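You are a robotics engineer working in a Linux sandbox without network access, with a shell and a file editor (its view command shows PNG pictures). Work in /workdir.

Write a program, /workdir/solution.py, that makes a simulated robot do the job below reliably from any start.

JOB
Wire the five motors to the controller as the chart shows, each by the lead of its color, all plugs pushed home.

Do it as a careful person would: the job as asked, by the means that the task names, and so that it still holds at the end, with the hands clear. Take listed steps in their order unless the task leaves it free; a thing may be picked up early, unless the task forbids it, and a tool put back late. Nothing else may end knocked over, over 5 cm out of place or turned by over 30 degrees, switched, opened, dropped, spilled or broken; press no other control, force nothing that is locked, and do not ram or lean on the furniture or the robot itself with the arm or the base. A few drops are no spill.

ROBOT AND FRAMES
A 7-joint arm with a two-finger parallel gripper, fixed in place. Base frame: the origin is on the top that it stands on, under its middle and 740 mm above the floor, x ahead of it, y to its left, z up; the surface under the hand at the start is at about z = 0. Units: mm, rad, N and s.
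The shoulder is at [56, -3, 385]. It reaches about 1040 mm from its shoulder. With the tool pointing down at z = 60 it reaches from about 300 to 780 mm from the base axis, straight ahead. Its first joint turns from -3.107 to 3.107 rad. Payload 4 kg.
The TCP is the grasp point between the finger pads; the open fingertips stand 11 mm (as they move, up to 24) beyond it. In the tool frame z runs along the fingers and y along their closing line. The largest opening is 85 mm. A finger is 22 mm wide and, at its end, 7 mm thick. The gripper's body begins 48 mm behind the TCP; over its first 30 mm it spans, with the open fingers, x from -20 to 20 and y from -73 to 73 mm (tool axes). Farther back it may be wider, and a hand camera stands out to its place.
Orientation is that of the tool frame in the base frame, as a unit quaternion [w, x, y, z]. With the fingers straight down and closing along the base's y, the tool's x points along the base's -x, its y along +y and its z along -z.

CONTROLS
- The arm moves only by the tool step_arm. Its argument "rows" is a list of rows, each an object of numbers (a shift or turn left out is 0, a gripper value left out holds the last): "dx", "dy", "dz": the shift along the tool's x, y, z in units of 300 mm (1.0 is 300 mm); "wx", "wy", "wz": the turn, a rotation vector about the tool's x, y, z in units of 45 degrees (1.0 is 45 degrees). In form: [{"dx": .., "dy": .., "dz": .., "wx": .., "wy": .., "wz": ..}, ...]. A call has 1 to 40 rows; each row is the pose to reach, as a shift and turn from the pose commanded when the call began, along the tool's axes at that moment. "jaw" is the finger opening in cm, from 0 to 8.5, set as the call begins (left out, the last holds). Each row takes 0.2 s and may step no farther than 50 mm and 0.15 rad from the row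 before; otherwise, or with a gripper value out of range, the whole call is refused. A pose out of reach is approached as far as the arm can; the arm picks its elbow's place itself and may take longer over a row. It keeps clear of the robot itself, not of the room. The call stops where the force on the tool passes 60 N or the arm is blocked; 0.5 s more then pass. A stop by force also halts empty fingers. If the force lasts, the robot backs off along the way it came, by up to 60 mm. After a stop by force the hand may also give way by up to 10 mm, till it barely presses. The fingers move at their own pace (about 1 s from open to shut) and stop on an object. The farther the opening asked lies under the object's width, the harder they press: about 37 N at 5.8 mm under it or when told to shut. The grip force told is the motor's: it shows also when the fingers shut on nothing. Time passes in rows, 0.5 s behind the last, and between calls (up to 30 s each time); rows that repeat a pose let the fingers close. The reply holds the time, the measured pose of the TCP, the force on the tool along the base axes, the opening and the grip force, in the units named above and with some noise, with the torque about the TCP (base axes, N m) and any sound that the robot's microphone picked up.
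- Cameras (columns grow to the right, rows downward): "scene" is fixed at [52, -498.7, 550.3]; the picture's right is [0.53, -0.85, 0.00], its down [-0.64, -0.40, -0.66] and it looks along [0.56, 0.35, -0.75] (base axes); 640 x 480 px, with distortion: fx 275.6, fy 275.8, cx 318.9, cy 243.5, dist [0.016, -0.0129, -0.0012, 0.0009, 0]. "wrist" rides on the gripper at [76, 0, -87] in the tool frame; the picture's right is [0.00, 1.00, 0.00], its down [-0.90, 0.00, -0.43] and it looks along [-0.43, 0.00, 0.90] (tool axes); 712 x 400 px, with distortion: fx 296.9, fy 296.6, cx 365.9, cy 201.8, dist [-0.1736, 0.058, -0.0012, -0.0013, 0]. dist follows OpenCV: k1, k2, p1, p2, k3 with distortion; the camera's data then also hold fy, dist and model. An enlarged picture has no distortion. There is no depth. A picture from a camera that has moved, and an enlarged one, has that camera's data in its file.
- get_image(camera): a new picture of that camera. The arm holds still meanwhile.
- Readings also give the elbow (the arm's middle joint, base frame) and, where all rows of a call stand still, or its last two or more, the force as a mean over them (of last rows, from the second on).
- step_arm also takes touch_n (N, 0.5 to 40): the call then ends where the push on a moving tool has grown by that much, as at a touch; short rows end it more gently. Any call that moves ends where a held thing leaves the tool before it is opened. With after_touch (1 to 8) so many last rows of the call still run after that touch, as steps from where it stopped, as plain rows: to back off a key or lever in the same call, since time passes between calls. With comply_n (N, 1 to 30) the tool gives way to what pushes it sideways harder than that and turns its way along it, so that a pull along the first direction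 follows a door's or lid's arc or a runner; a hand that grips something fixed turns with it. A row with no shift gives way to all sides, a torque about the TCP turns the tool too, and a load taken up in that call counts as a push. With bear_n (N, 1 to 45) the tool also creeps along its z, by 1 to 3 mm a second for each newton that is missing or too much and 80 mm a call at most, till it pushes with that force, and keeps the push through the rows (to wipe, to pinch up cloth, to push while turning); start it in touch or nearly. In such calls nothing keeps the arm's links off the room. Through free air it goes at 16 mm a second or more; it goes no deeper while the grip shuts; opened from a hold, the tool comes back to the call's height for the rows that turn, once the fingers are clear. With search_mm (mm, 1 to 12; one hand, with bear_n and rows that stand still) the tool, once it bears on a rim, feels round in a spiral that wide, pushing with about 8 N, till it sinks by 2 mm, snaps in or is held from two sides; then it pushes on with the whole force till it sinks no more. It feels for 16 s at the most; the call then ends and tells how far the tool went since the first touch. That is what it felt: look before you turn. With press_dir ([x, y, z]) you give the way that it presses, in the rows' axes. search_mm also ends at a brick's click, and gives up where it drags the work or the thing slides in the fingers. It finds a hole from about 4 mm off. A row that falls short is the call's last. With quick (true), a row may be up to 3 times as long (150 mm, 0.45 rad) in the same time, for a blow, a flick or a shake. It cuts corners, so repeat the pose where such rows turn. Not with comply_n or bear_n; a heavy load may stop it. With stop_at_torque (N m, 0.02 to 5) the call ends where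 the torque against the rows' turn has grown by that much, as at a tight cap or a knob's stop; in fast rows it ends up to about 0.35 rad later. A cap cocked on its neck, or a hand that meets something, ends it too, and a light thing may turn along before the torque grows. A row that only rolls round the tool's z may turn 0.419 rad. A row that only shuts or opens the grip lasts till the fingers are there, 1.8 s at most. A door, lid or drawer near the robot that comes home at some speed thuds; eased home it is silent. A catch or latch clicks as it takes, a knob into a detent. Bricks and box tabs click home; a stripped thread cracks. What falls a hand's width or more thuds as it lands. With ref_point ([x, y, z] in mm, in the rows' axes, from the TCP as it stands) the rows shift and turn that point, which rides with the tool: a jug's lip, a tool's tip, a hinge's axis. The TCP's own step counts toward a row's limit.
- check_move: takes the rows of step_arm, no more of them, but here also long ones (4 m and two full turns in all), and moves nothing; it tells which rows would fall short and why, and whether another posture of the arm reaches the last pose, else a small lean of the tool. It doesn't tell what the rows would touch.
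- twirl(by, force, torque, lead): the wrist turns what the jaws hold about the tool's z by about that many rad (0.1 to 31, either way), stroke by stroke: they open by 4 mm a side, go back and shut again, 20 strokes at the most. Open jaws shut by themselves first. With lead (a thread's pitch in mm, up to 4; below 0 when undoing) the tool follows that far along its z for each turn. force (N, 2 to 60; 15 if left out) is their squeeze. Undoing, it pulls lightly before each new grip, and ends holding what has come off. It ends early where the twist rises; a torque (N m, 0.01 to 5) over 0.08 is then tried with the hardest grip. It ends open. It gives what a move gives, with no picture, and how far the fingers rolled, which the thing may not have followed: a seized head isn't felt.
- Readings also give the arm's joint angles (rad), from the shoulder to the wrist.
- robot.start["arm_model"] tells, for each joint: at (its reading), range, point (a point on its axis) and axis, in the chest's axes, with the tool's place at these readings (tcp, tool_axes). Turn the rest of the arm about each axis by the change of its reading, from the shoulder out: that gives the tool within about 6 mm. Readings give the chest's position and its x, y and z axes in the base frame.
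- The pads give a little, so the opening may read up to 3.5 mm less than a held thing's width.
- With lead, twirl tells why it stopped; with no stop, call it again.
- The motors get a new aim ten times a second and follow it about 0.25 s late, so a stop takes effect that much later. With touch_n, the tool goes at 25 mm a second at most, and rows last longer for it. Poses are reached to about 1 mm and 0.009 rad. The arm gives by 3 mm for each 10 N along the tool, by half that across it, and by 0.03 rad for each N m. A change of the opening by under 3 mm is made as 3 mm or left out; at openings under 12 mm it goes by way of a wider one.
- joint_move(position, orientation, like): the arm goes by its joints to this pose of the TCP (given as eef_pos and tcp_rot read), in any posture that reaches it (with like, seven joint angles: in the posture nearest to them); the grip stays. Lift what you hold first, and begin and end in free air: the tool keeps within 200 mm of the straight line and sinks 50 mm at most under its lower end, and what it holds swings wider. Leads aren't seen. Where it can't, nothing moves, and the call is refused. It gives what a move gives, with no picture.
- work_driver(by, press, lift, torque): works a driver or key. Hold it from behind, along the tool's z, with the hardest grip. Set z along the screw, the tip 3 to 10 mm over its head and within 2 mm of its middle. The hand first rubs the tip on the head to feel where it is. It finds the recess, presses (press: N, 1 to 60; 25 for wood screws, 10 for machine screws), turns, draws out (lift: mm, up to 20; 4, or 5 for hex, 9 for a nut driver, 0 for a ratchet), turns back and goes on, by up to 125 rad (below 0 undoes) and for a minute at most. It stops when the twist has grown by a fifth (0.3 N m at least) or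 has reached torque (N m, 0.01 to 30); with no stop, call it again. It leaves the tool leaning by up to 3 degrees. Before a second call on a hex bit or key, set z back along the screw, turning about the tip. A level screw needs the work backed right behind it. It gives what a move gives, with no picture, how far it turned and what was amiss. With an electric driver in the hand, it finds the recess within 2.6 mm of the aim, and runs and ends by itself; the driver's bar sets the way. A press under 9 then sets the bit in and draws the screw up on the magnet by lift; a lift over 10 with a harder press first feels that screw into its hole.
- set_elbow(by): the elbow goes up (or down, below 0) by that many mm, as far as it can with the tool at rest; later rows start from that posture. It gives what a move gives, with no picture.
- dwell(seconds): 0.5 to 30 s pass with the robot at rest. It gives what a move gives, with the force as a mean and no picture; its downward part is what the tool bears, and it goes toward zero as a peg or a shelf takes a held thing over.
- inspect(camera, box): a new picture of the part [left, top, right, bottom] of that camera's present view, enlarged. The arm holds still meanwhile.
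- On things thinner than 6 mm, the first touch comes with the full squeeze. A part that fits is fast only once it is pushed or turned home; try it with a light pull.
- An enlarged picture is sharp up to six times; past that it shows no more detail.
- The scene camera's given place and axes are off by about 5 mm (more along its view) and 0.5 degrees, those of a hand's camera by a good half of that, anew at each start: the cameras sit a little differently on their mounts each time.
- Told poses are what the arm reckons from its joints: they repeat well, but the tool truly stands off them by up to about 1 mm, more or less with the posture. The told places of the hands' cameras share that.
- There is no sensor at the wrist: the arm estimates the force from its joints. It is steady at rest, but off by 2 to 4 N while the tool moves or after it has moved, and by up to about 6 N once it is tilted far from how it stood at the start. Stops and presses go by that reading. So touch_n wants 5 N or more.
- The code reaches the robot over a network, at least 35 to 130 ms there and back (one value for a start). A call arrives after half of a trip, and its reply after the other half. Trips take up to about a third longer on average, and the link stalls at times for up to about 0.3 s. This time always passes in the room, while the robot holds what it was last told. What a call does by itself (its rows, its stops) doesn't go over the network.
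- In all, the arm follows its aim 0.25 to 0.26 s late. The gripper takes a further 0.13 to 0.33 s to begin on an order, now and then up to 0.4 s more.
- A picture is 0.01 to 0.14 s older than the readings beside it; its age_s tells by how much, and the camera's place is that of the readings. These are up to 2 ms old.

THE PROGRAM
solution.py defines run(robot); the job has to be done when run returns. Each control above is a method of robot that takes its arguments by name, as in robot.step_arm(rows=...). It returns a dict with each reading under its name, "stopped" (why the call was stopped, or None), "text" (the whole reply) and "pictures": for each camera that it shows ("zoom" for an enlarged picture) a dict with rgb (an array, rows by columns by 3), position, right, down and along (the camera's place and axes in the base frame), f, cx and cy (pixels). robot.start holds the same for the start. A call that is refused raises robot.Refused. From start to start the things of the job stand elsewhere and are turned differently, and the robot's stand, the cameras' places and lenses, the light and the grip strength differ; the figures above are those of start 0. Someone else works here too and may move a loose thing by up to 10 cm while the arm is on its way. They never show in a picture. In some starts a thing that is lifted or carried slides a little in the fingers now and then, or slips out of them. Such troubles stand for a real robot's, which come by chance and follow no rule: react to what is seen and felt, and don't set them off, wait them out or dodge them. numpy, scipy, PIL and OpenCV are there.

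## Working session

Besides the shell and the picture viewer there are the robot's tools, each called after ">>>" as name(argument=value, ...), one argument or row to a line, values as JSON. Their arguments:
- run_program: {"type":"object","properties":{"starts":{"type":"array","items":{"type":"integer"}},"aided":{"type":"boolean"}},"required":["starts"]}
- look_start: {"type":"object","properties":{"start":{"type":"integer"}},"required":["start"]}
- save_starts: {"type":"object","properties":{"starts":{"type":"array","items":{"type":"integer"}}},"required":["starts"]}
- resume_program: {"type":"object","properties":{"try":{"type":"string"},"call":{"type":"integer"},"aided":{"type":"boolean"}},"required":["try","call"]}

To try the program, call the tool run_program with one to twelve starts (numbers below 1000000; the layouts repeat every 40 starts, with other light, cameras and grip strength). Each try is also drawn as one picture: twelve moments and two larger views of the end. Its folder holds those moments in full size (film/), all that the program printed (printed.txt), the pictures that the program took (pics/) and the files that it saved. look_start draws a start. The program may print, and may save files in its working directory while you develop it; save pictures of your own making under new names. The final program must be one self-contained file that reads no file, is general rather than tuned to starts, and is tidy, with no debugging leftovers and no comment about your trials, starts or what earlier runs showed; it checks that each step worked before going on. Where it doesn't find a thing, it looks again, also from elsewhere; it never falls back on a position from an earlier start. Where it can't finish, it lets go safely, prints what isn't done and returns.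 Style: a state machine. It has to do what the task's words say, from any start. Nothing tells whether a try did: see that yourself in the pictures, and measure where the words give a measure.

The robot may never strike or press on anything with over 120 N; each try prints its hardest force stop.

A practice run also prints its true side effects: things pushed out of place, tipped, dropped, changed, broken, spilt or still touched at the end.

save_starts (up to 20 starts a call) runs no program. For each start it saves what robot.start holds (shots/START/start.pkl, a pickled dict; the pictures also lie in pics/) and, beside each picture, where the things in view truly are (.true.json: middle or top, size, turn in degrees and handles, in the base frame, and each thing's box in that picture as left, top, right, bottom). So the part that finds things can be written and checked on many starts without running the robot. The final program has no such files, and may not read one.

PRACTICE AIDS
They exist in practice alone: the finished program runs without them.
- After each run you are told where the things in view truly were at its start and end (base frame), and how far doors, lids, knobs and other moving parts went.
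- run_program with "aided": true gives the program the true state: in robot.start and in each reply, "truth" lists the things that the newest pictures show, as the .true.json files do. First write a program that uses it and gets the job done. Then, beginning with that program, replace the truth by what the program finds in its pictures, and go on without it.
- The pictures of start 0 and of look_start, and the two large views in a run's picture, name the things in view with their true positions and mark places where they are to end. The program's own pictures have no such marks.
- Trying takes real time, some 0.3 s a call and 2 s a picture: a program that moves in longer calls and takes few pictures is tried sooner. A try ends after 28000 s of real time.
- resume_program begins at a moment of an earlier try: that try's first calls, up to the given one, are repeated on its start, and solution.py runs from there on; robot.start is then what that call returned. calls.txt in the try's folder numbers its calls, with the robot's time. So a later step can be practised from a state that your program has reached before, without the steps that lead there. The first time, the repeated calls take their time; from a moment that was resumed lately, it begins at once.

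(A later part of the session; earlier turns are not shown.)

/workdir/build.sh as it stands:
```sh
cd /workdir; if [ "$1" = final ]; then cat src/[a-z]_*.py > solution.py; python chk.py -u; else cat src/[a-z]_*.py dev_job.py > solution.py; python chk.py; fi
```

View /workdir/v/w.png

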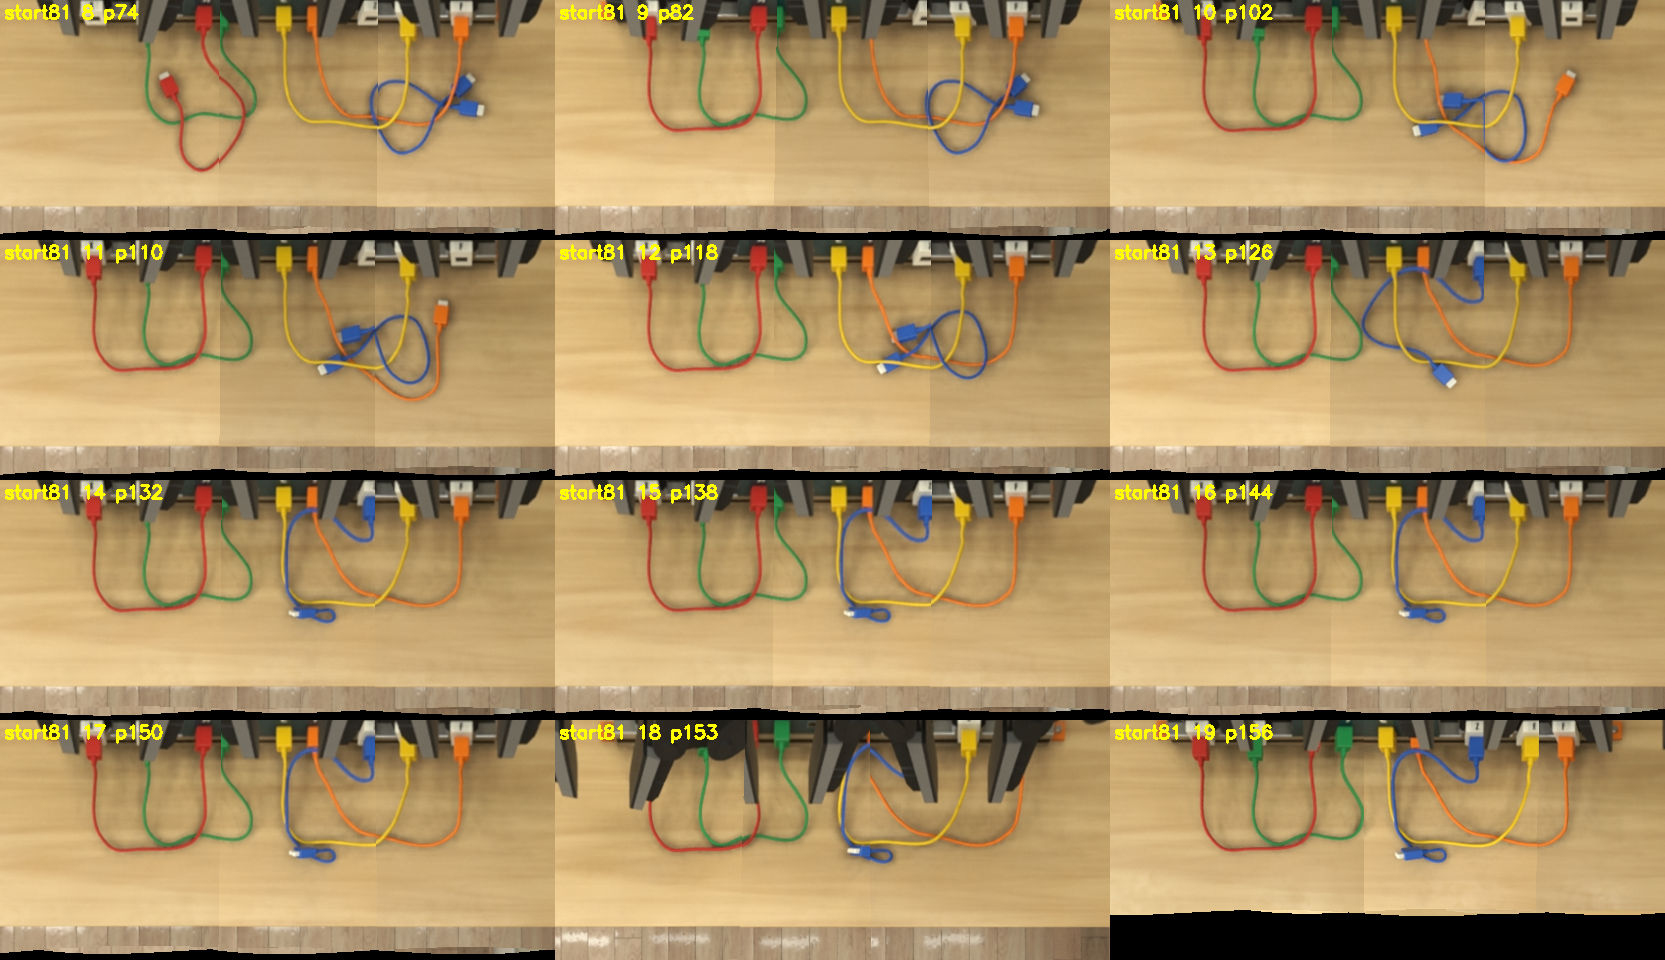

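```bash
cd /workdir && sh build.sh final | grep -v "unused local"; wc -l solution.py; python -c "import ast;ast.parse(open('solution.py').read())"; grep -n -i -E "open\(|pickle|truth|imwrite|\.save|start ?[0-9]|trial|debug|TODO" solution.py; cp solution.py old/solution_final_047.py; sed -n 1,460p solution.py
```

```text
unused {'SOCKET_HEIGHT'}
unused attrs {'Pose': [], 'View': [], 'Arm': [], 'Plug': [], 'Bench': [], 'Plan': [], 'Planner': [], 'Job': []}
long []
ok 1973 lines
1972 solution.py
"""Wire five motors to their controller as the chart shows, each by the lead of its colour.

The job is a state machine (class Job, at the end):

    find_rig -> align -> read_chart -> survey -> choose -> look_closely -> choose -> grasp
    grasp -> lift or unplug -> carry -> line_up -> push -> survey
    a lead that lies badly, has slid in the fingers or won't go in: lay_down -> survey
    all plugs in: check_all -> check_seat (-> press_home or begin_anew) -> leave -> report

Only the shapes of the rig and the plugs are known beforehand. Where they are, and which lead goes where,
is taken from the pictures. A plug counts as home once it was heard to snap in and is seen in its seat.
Units are mm, rad and N.
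"""

import functools
import itertools
import re
from collections import Counter
from dataclasses import dataclass, replace

import cv2
import numpy as np
from scipy.ndimage import gaussian_filter1d, maximum_filter1d
from scipy.optimize import least_squares, linear_sum_assignment
from scipy.spatial.transform import Rotation

UP = np.array([0.0, 0.0, 1.0])


# ---------------------------------------------------------------- geometry

def turn(vector):
    return Rotation.from_rotvec(np.array(vector, float)).as_matrix()


def turn_vector(matrix):
    return Rotation.from_matrix(matrix).as_rotvec()


def unit(vector):
    return vector / np.maximum(np.linalg.norm(vector, axis=-1, keepdims=True), 1e-9)


def level(heading):
    return np.array([np.cos(heading), np.sin(heading), 0.0])


def heading_of(vector):
    return np.arctan2(vector[1], vector[0])


def wrap(angle):
    return (angle + np.pi) % (2 * np.pi) - np.pi


def grid(*axes):
    return np.array(list(itertools.product(*axes)), float)


class Pose:
    """A frame: its origin p and its axes, the columns of R."""

    def __init__(self, p, R):
        self.p, self.R = np.array(p, float), np.array(R, float)

    def __matmul__(self, other):
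        return Pose(self.p + self.R @ other.p, self.R @ other.R)

    def inverse(self):
        return Pose(-self.R.T @ self.p, self.R.T)

    def out(self, points):
        return np.asarray(points, float) @ self.R.T + self.p

    def into(self, points):
        return (np.asarray(points, float) - self.p) @ self.R

    def shifted(self, by):
        return Pose(self.p + by, self.R)

    def turned(self, vector, about):
        return Pose(about + turn(vector) @ (self.p - about), turn(vector) @ self.R)


BASE = Pose(np.zeros(3), np.eye(3))


def hand_axes(heading, lean=0.0, roll=0.0):
    """Tool axes with the fingers down and the camera looking toward heading.

    lean tips the fingers toward heading, roll tips them to its left."""
    ahead = level(heading)
    left = np.cross(UP, ahead)
    return turn(ahead * roll) @ turn(-left * lean) @ np.column_stack([-ahead, left, -UP])


# ---------------------------------------------------------------- pictures

class View:
    """A picture with its camera's pose in a frame; error is the mount's shift and turn in camera axes."""

    def __init__(self, picture, error=np.zeros(6), frame=BASE):
        self.rgb = picture["rgb"]
        axes = Rotation.from_matrix(np.column_stack([picture[k] for k in ("right", "down", "along")]))
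        self.told = frame.inverse() @ Pose(picture["position"], axes.as_matrix())
        self.focal = np.array([picture["f"], picture.get("fy", picture["f"])])
        self.centre = np.array([picture["cx"], picture["cy"]])
        self.dist = np.array(picture.get("dist", np.zeros(5)), float)
        self.size = np.array(self.rgb.shape[1::-1])
        self.maps = {}
        self.correct(error)

    def correct(self, error):
        self.pose = self.told @ Pose(error[:3], turn(error[3:]))

    def project(self, points):
        local = self.pose.into(points)
        depth = np.maximum(local[..., 2], 1.0)
        x, y = local[..., 0] / depth, local[..., 1] / depth
        k1, k2, p1, p2, k3 = self.dist
        r2 = np.minimum(x * x + y * y, 4.0)
        k = 1 + r2 * (k1 + r2 * (k2 + r2 * k3))
        bent = np.stack([x * k + 2 * p1 * x * y + p2 * (r2 + 2 * x * x),
                         y * k + 2 * p2 * x * y + p1 * (r2 + 2 * y * y)], -1)
        return bent * self.focal + self.centre

    def rays(self, pixels):
        bent = (np.asarray(pixels, float).reshape(-1, 1, 2) - self.centre) / self.focal
        flat = cv2.undistortPointsIter(bent, np.eye(3), self.dist, None, None, (3, 40, 1e-9))[:, 0]
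        return unit(np.c_[flat, np.ones(len(flat))] @ self.pose.R.T)

    def at_height(self, pixels, z):
        rays = self.rays(pixels)
        return self.pose.p + rays * (z - self.pose.p[2]) / np.minimum(rays[:, 2:], -1e-3)

    def scale(self, points):
        """Pixels per mm at these points."""
        return self.focal[0] / np.maximum(self.pose.into(points)[..., 2], 1.0)

    def inside(self, pixels, margin=2):
        return ((pixels >= margin) & (pixels < self.size - margin)).all(-1)


def sample(image, pixels):
    """Values of an image at an array of (column, row) places."""
    flat = np.clip(pixels, -9, 9999).astype(np.float32).reshape(-1, 2)
    padded = np.resize(flat, (len(flat) // 1024 + 1, 1024, 2))
    values = cv2.remap(image, padded[..., 0], padded[..., 1], cv2.INTER_LINEAR)
    return values.reshape((-1,) + image.shape[2:])[:len(flat)].reshape(pixels.shape[:-1] + image.shape[2:])


def ramp(value, low, high):
    return np.clip((value - low) / (high - low), 0, 1).astype(np.float32)


# ---------------------------------------------------------------- colours

WOOD = np.array([203.0, 168.0, 122.0])
# channel gains to try on a camera whose colour cast isn't known yet
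LIKELY_GAINS = np.array([[1, 1, 1], [1.22, 1, 1], [1.15, 1, 0.8], [0.87, 1, 1.12]])
# hue range in degrees, the saturation from which a pixel counts, and the strong and weak colour channel
LEAD_COLOURS = {"red": (-12, 14, 0.46, 0, 1), "orange": (16, 32, 0.58, 0, 2), "yellow": (32, 68, 0.68, 1, 2),
                "green": (100, 165, 0.33, 1, 0), "blue": (208, 240, 0.38, 2, 0)}


def colour_maps(view, gains):
    """Fill in how much each pixel looks like each lead, the controller, wood and white plastic."""
    smooth = cv2.GaussianBlur(view.rgb.astype(np.float32), (0, 0), 0.7)
    balanced = smooth * gains.astype(np.float32) + 2
    hue, sat, value = cv2.split(cv2.cvtColor(balanced, cv2.COLOR_RGB2HSV))
    hue = np.where(hue > 300, hue - 360, hue)
    lit = ramp(value, 22, 45)
    strength = sat + 0.01 * np.clip(hue - 33, 0, 22) * (hue < 80) + 0.06 * ramp(value, 130, 250)
    # where the red channel is overexposed, orange looks yellowish
    tint = hue - ramp(smooth[..., 0], 243, 253) * np.clip((hue - 22) / 2, 0, 9) * (hue < 80)
    for name, (low, high, least, _, _) in LEAD_COLOURS.items():
        view.maps[name] = (ramp(tint, low - 2, low + 2) * ramp(tint, high + 2, high - 2)
                           * ramp(strength, least - 0.05, least + 0.05) * lit)
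    view.maps["lead"] = np.minimum(sum(view.maps[name] for name in LEAD_COLOURS), 1)
    view.maps["balanced"] = balanced
    r, g, b = cv2.split(np.log(balanced + 4))
    view.maps["teal"] = ramp((g + b) / 2 - r, 0.05, 0.2) * (np.abs(b - g - 0.06) < 0.22) * (value > 24)
    view.maps["wood"] = ramp(sat, 0.2, 0.3) * (np.abs(hue - 34) < 20) * ramp(value, 75, 115)
    view.maps["pale"] = ramp(sat, 0.38, 0.28) * ramp(value, 90, 165)
    view.maps["white"] = ramp(sat, 0.35, 0.22) * ramp(value, 60, 110)
    return view


def lead_masks(view):
    """Where each lead shows in a picture from afar, in which thin blue and green cords pale against the wood."""
    r, g, b = cv2.split(np.log(view.maps["balanced"] + 4))
    window = np.ones((9, 9))
    faint = ((cv2.morphologyEx(np.maximum(g, b) - r, cv2.MORPH_TOPHAT, window) > 0.15)
             & (cv2.morphologyEx(r, cv2.MORPH_BLACKHAT, window) > 0.3) & (cv2.blur(view.maps["wood"], (13, 13)) > 0.45))
    extra = {"blue": faint & (b - g > -0.12), "green": faint & (b - g < -0.2) & (g > r)}
    return {colour: np.float32((view.maps[colour] > 0.5) | extra.get(colour, False)) for colour in LEAD_COLOURS}


def white_balance(view, points):
    """Channel gains that give the bare bench at these points its usual tint."""
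    pixels = view.project(points)
    colours = sample(view.rgb, pixels[view.inside(pixels)]).astype(float)
    colours = colours[(colours.max(1) < 250) & (colours.min(1) > 50)]
    if len(colours) < 20:
        return np.ones(3)
    gains = np.median(WOOD / colours * (colours[:, 1:2] / WOOD[1]), axis=0)
    return np.clip(gains, 0.68, 1.45)


# ---------------------------------------------------------------- the rig
# Rig frame: x along the rail, y from the controller's face backward, z up from the bench.

SOCKET_HEIGHT = 34.0
SOCKET_HALF = np.array([6.85, 3.2])
SOCKETS = np.array([[x, 0.0, SOCKET_HEIGHT] for x in (-76, -38, 0, 38, 76)]
                   + [[x, -11.0, SOCKET_HEIGHT] for x in (-210, -145, 145, 210, 275)])
CONTROLLER_TOP = 67.0
RAIL_ENDS = (-265.0, 330.0)
MOTORS_X = SOCKETS[5:, 0]
BENCH_PATCH = grid(np.linspace(-220, 280, 40), np.linspace(-140, -40, 8), [0])
SURE_RIG = 3.0
RIG_STEPS = [(4, 0.02), (1.5, 0.007)]
# what is expected where: (colour map, weight, points)
RIG_LOOKS = [
    ("teal", 2.0, np.r_[grid(np.linspace(-92, 92, 9), [30, 52, 74], [CONTROLLER_TOP]),
                        grid([-93, -57, -19, 19, 57, 93], [5, 15], [CONTROLLER_TOP])]),
    ("teal", -1.0, np.r_[grid([-106, 106], [10, 40, 70], [CONTROLLER_TOP]),
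                         grid(np.linspace(-92, 92, 6), [88], [CONTROLLER_TOP])]),
    ("pale", 0.4, grid(SOCKETS[:5, 0], [13], [CONTROLLER_TOP])),
    ("pale", 1.0, np.r_[grid(MOTORS_X, [-6], [46]), grid(np.r_[MOTORS_X - 8, MOTORS_X + 8], [-11], [42])]),
    ("pale", -0.5, grid(np.r_[MOTORS_X - 19, MOTORS_X + 19], [-8], [40])),
    ("wood", -0.7, grid(np.r_[MOTORS_X - 13, MOTORS_X + 13], [10, 32], [60])),
    ("teal", -0.7, grid(np.r_[MOTORS_X - 13, MOTORS_X + 13], [10, 32], [60])),
    ("wood", 1.0, grid(np.linspace(-230, 290, 14), [-45, -70], [0]))]


def flat_pose(x, y, yaw, z=0.0):
    return Pose([x, y, z], turn(UP * yaw))


def placed(places, points):
    """The points of a flat-lying model at each of many (x, y, yaw)."""
    cos, sin = np.cos(places[:, 2:]), np.sin(places[:, 2:])
    x = places[:, :1] + cos * points[:, 0] - sin * points[:, 1]
    y = places[:, 1:2] + sin * points[:, 0] + cos * points[:, 1]
    return np.stack([x, y, np.broadcast_to(points[:, 2], x.shape)], -1)


def match(view, looks, places):
    return sum(weight * sample(view.maps[name], view.project(placed(places, points))).mean(1)
               for name, weight, points in looks)


def climb(view, looks, place, steps):
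    """Improve a match by searching ever finer grids of (mm, rad) steps."""
    offsets = grid(*[range(-3, 4)] * 3)
    for shift, angle in steps:
        places = place + offsets * [shift, shift, angle]
        scores = match(view, looks, places)
        place = places[scores.argmax()]
    return scores.max(), place


def rig_guesses(view):
    """Likely places of the rig as (score, (x, y, yaw))."""
    solid = cv2.blur(view.maps["teal"], (5, 5)) > 0.6
    pixels = np.argwhere(solid)[:, ::-1]
    if len(pixels) < 10:
        return []
    spots = view.at_height(pixels[::max(1, len(pixels) // 2000)], CONTROLLER_TOP)[:, :2]
    cells = np.unique(np.round(spots[np.linalg.norm(spots, axis=1) < 950] / 14), axis=0) * 14
    if not len(cells):
        return []
    yaws = np.radians(np.arange(0, 360, 6))
    places = np.array([[x + 40 * np.sin(a), y - 40 * np.cos(a), a]
                       for x, y in cells[::len(cells) // 600 + 1] for a in yaws])
    scores = match(view, RIG_LOOKS, places)
    found = []
    for _ in range(8):
        start = places[scores.argmax()]
        near = (np.linalg.norm(places[:, :2] - start[:2], axis=1) < 35) & (abs(wrap(places[:, 2] - start[2])) < 0.3)
        scores[near] = -9
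        found.append(climb(view, RIG_LOOKS, start, RIG_STEPS))
    return found


def find_rig(view):
    """The likeliest place of the rig as (score, pose), judged with the camera's colour cast taken out."""
    guesses = [guess for gains in LIKELY_GAINS for guess in rig_guesses(colour_maps(view, gains))]
    if not guesses:
        return 0.0, None
    _, place = max(guesses, key=lambda guess: guess[0])
    colour_maps(view, white_balance(view, flat_pose(*place).out(BENCH_PATCH)))
    score, place = climb(view, RIG_LOOKS, place, RIG_STEPS)
    return score, flat_pose(*place)


def find_socket(view, rig, socket, reach):
    """Pixel of the middle of a socket's dark mouth, looked for within reach mm, or None."""
    fine = 10
    half_w, half_h = np.round(SOCKET_HALF * fine).astype(int)
    pad = int(reach * fine) + 8
    xs, zs = np.meshgrid(np.arange(-half_w - pad, half_w + pad + 1), np.arange(-half_h - pad, half_h + pad + 1))
    pixels = view.project(rig.out(socket + np.stack([xs, 0 * xs, zs], -1) / fine))
    grey = cv2.GaussianBlur(sample(view.rgb.astype(np.float32).mean(2), pixels), (0, 0), 1.3)
    seen = cv2.erode(view.inside(pixels).astype(np.uint8), np.ones((9, 9)))

    def sides(image, slack):
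        across = cv2.blur(cv2.Sobel(image, -1, 1, 0) * seen, (1, 2 * half_h - 11)) / 8
        upward = cv2.blur(cv2.Sobel(image, -1, 0, 1) * seen, (2 * half_w - 11, 1)) / 8
        return [np.roll(cv2.dilate(sign * slope, np.ones((slack, slack))), -sign * half, axis)
                for slope, half, axis in ((across, half_w, 1), (upward, half_h, 0)) for sign in (-1, 1)]

    score = np.min(sides(np.log(grey + 10), 7), axis=0)[half_h + 8:-half_h - 8, half_w + 8:-half_w - 8]
    score = cv2.GaussianBlur(score, (0, 0), 1.5)
    if score.max() < 0.035:
        return None
    row, col = np.add(np.unravel_index(score.argmax(), score.shape), (half_h + 8, half_w + 8))
    left, right, bottom, top = sides(grey, 1)
    steps = np.arange(-6, 7)
    shifts = []
    for profile in (left[row, col + steps], right[row, col + steps], bottom[row + steps, col], top[row + steps, col]):
        peak = np.maximum(profile - 0.6 * profile.max(), 0) + 1e-9
        shifts.append(peak @ steps / peak.sum())
    offset = [xs[row, col] + np.mean(shifts[:2]), 0, zs[row, col] + np.mean(shifts[2:])]
    return view.project(rig.out(socket + np.array(offset) / fine))


def calibrate(views, rig):
    """Fit the rig's pose and the camera's mount error to the sockets in these views.

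    Returns the rig, the error and how many sightings agree with them."""
    state = np.r_[rig.p[:2], heading_of(rig.R[:, 0]), 0.0, np.zeros(6)]

    def apply(state):
        for view in views:
            view.correct(state[4:])
        return flat_pose(*state[:4])

    def misfit(state):
        rig = apply(state)
        misses = [(view.project(rig.out(socket)) - pixel) / scale for view, socket, pixel, scale in sightings]
        return np.r_[np.ravel(misses), state[3] / 4, state[4:7] / 25, state[7:] / 0.035]

    for reach, slack in ((11, 1.0), (3, 0.3)):
        rig = apply(state)
        sightings = [(view, socket, find_socket(view, rig, socket, reach), view.scale(rig.out(socket)))
                     for view in views for socket in SOCKETS if view.inside(view.project(rig.out(socket)), 20)]
        sightings = [item for item in sightings if item[2] is not None]
        if len(sightings) < 6:
            return rig, np.zeros(6), 0
        for loss in ("soft_l1", "cauchy"):
            state = least_squares(misfit, state, loss=loss, f_scale=slack,
                                  x_scale=[1, 1, 0.005, 1, 1, 1, 1, 0.005, 0.005, 0.005]).x
    misses = np.linalg.norm(misfit(state)[:-7].reshape(-1, 2), axis=1)
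    return apply(state), state[4:], int((misses < 0.6).sum())


# ---------------------------------------------------------------- the chart

BAR_HUES = {"red": 2, "orange": 28, "yellow": 52, "green": 135, "blue": 222}
# a patch around a letter, as rows of (rightward, upward) from -1 to 1
LETTER_PATCH = np.stack(np.meshgrid(np.linspace(-1, 1, 64), np.linspace(1, -1, 64)), -1)


def letter(view, pixels, dark):
    """The shape of the letter in the middle of a patch, scaled to a fixed size, or None."""
    grey = sample(view.maps["balanced"][..., 0], pixels) * (-1 if dark else 1)
    ink = grey > np.percentile(grey[16:-16, 16:-16], [4, 96]).mean()
    count, labels, boxes, _ = cv2.connectedComponentsWithStats(ink.astype(np.uint8))
    weights = np.bincount(labels[16:-16, 16:-16].ravel(), minlength=count)
    weights[0] = 0
    left, top, width, height, _ = boxes[weights.argmax()]
    if not (view.inside(pixels).all() and 20 < height < 60 and 8 < width < 56):
        return None
    shape = np.float32(labels == weights.argmax())[top:top + height, left:left + width]
    shape = cv2.GaussianBlur(cv2.resize(shape, (14, 22), interpolation=cv2.INTER_AREA), (0, 0), 1)
    return unit((shape - shape.mean()).ravel())


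def socket_letter(views, socket):
    """The letter on top of the controller behind a socket, or on the card behind a motor."""
    x, on_motor = SOCKETS[socket, 0], socket >= 5
    middle, upward = ([x, 44, 101], [0, 0, 17]) if on_motor else ([x, 13, CONTROLLER_TOP], [0, 17, 0])
    view = min(views, key=lambda view: np.linalg.norm(view.project(middle) - view.size / 2))
    return letter(view, view.project(middle + LETTER_PATCH @ np.array([[17, 0, 0], upward])), dark=on_motor)


def chart_bars(view):
    """The long, thin coloured lines on pale ground as (their left and right ends, their hue), from the top down."""
    image = view.maps["balanced"]
    low, high = image.min(2), image.max(2)
    paper = cv2.morphologyEx(low, cv2.MORPH_CLOSE, np.ones((25, 25)))
    lines = np.minimum(paper - low, high - low) > 0.22 * paper
    _, labels, boxes, _ = cv2.connectedComponentsWithStats(lines.astype(np.uint8))
    bars = []
    for label in 1 + np.flatnonzero(boxes[1:, cv2.CC_STAT_WIDTH] > 90):
        pixels = np.argwhere(labels == label)[:, ::-1]
        middle = pixels.mean(0)
        _, spread, (way, _) = np.linalg.svd(pixels - middle, full_matrices=False)
        if spread[1] < 0.06 * spread[0]:
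            ends = middle + np.outer(np.percentile((pixels - middle) @ way, [0.5, 99.5]), way)
            hue = cv2.cvtColor(np.median(image[labels == label], axis=0)[None, None], cv2.COLOR_RGB2HSV)[0, 0, 0]
            bars.append((ends[np.argsort(view.rays(ends)[:, 0])], hue))
    return sorted(bars, key=lambda bar: -view.rays(bar[0])[:, 2].sum())


def matching(shapes, labels):
    """For each shape the label that it is most like, or None unless that pairs them all off."""
    if any(shape is None for shape in shapes + labels):
        return None
    likeness = np.array(shapes) @ np.array(labels).T
    order = linear_sum_assignment(-likeness)[1]
    paired = likeness[range(len(shapes)), order]
    return order if paired.min() > 0.6 and (likeness.max(1) - paired).max() < 0.03 else None


def read_wiring(view, letters):
    """For each lead's colour its (controller socket, motor socket), or None if the chart can't be read."""
    # chart coordinates: 0 to 1 along the bars, and one unit from row to row
    corners = grid(range(0, -5, -1), [0, 1])[:, ::-1].astype(np.float32)
    for bars in itertools.combinations(chart_bars(view)[:9], 5):
        ends = np.concatenate([bar[0] for bar in bars])
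        warp = cv2.findHomography(corners, ends)[0]
        if warp is None or np.abs(cv2.perspectiveTransform(corners[None], warp)[0] - ends).max() > 4:
            continue
        orders = []
        for x, dark, labels in ((-0.095, False, letters[:5]), (1.08, True, letters[5:])):
            patches = [LETTER_PATCH * [0.07, 0.52] + [x, 0.04 - row] for row in range(5)]
            shapes = [letter(view, cv2.perspectiveTransform(patch, warp), dark) for patch in patches]
            orders.append(matching(shapes, labels))
        apart = np.abs(wrap(np.radians(np.subtract.outer(list(BAR_HUES.values()), [bar[1] for bar in bars]))))
        rows = linear_sum_assignment(apart ** 2)[1]
        if all(order is not None for order in orders) and apart[range(5), rows].max() < 0.45:
            return {colour: (int(orders[0][row]), 5 + int(orders[1][row])) for colour, row in zip(BAR_HUES, rows)}
    return None


# ---------------------------------------------------------------- plugs
# Plug frame: origin in the middle of the body, x toward the nose, y across its width.

BODY_HALF = np.array([12.0, 9.0, 6.0])
NOSE_TIP = 20.2
# each part is a convex core and the radius by which it is rounded
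PLUG_PARTS = {
    "body": (grid([-10.5, 10.5], [-7.35, 7.35], [-4.5, 4.5]), 1.5),
    "boot": (np.array([[x, r * np.cos(a), r * np.sin(a)] for x, r in ((-12, 3.7), (-21, 2.6))
                       for a in np.arange(16) * np.pi / 8]), 0.0),
    "nose": (np.r_[grid([12, 18.7], [-6.25, 6.25], [-2.6, 2.6]), grid([NOSE_TIP], [-5.05, 5.05], [-1.4, 1.4])], 0.0)}
# how far a plug's pose may differ from the guess: mm along and rad about its own axes
LYING = np.array([5.0, 5.0, 0.5, 0.06, 0.06, 0.3, 0.05])
RESTING = np.array([5.0, 5.0, 5.0, 0.4, 0.25, 0.3, 0.05])
HELD = np.array([1.5, 1.2, 0.6, 0.03, 0.03, 0.02, 0.5])
HELD_ASKEW = np.array([1.5, 1.2, 1.2, 0.03, 0.08, 0.02, 0.5])
SLIPPED = np.array([4.0, 1.5, 4.0, 0.15, 0.3, 0.02, 0.5])
SEATED = np.array([4.0, 2.0, 0.2, 0.02, 0.02, 0.03, 0.05])
ALL_HEADINGS = [flat_pose(0, 0, heading) for heading in np.arange(24) * np.pi / 12]


def hull_of(pixels):
```

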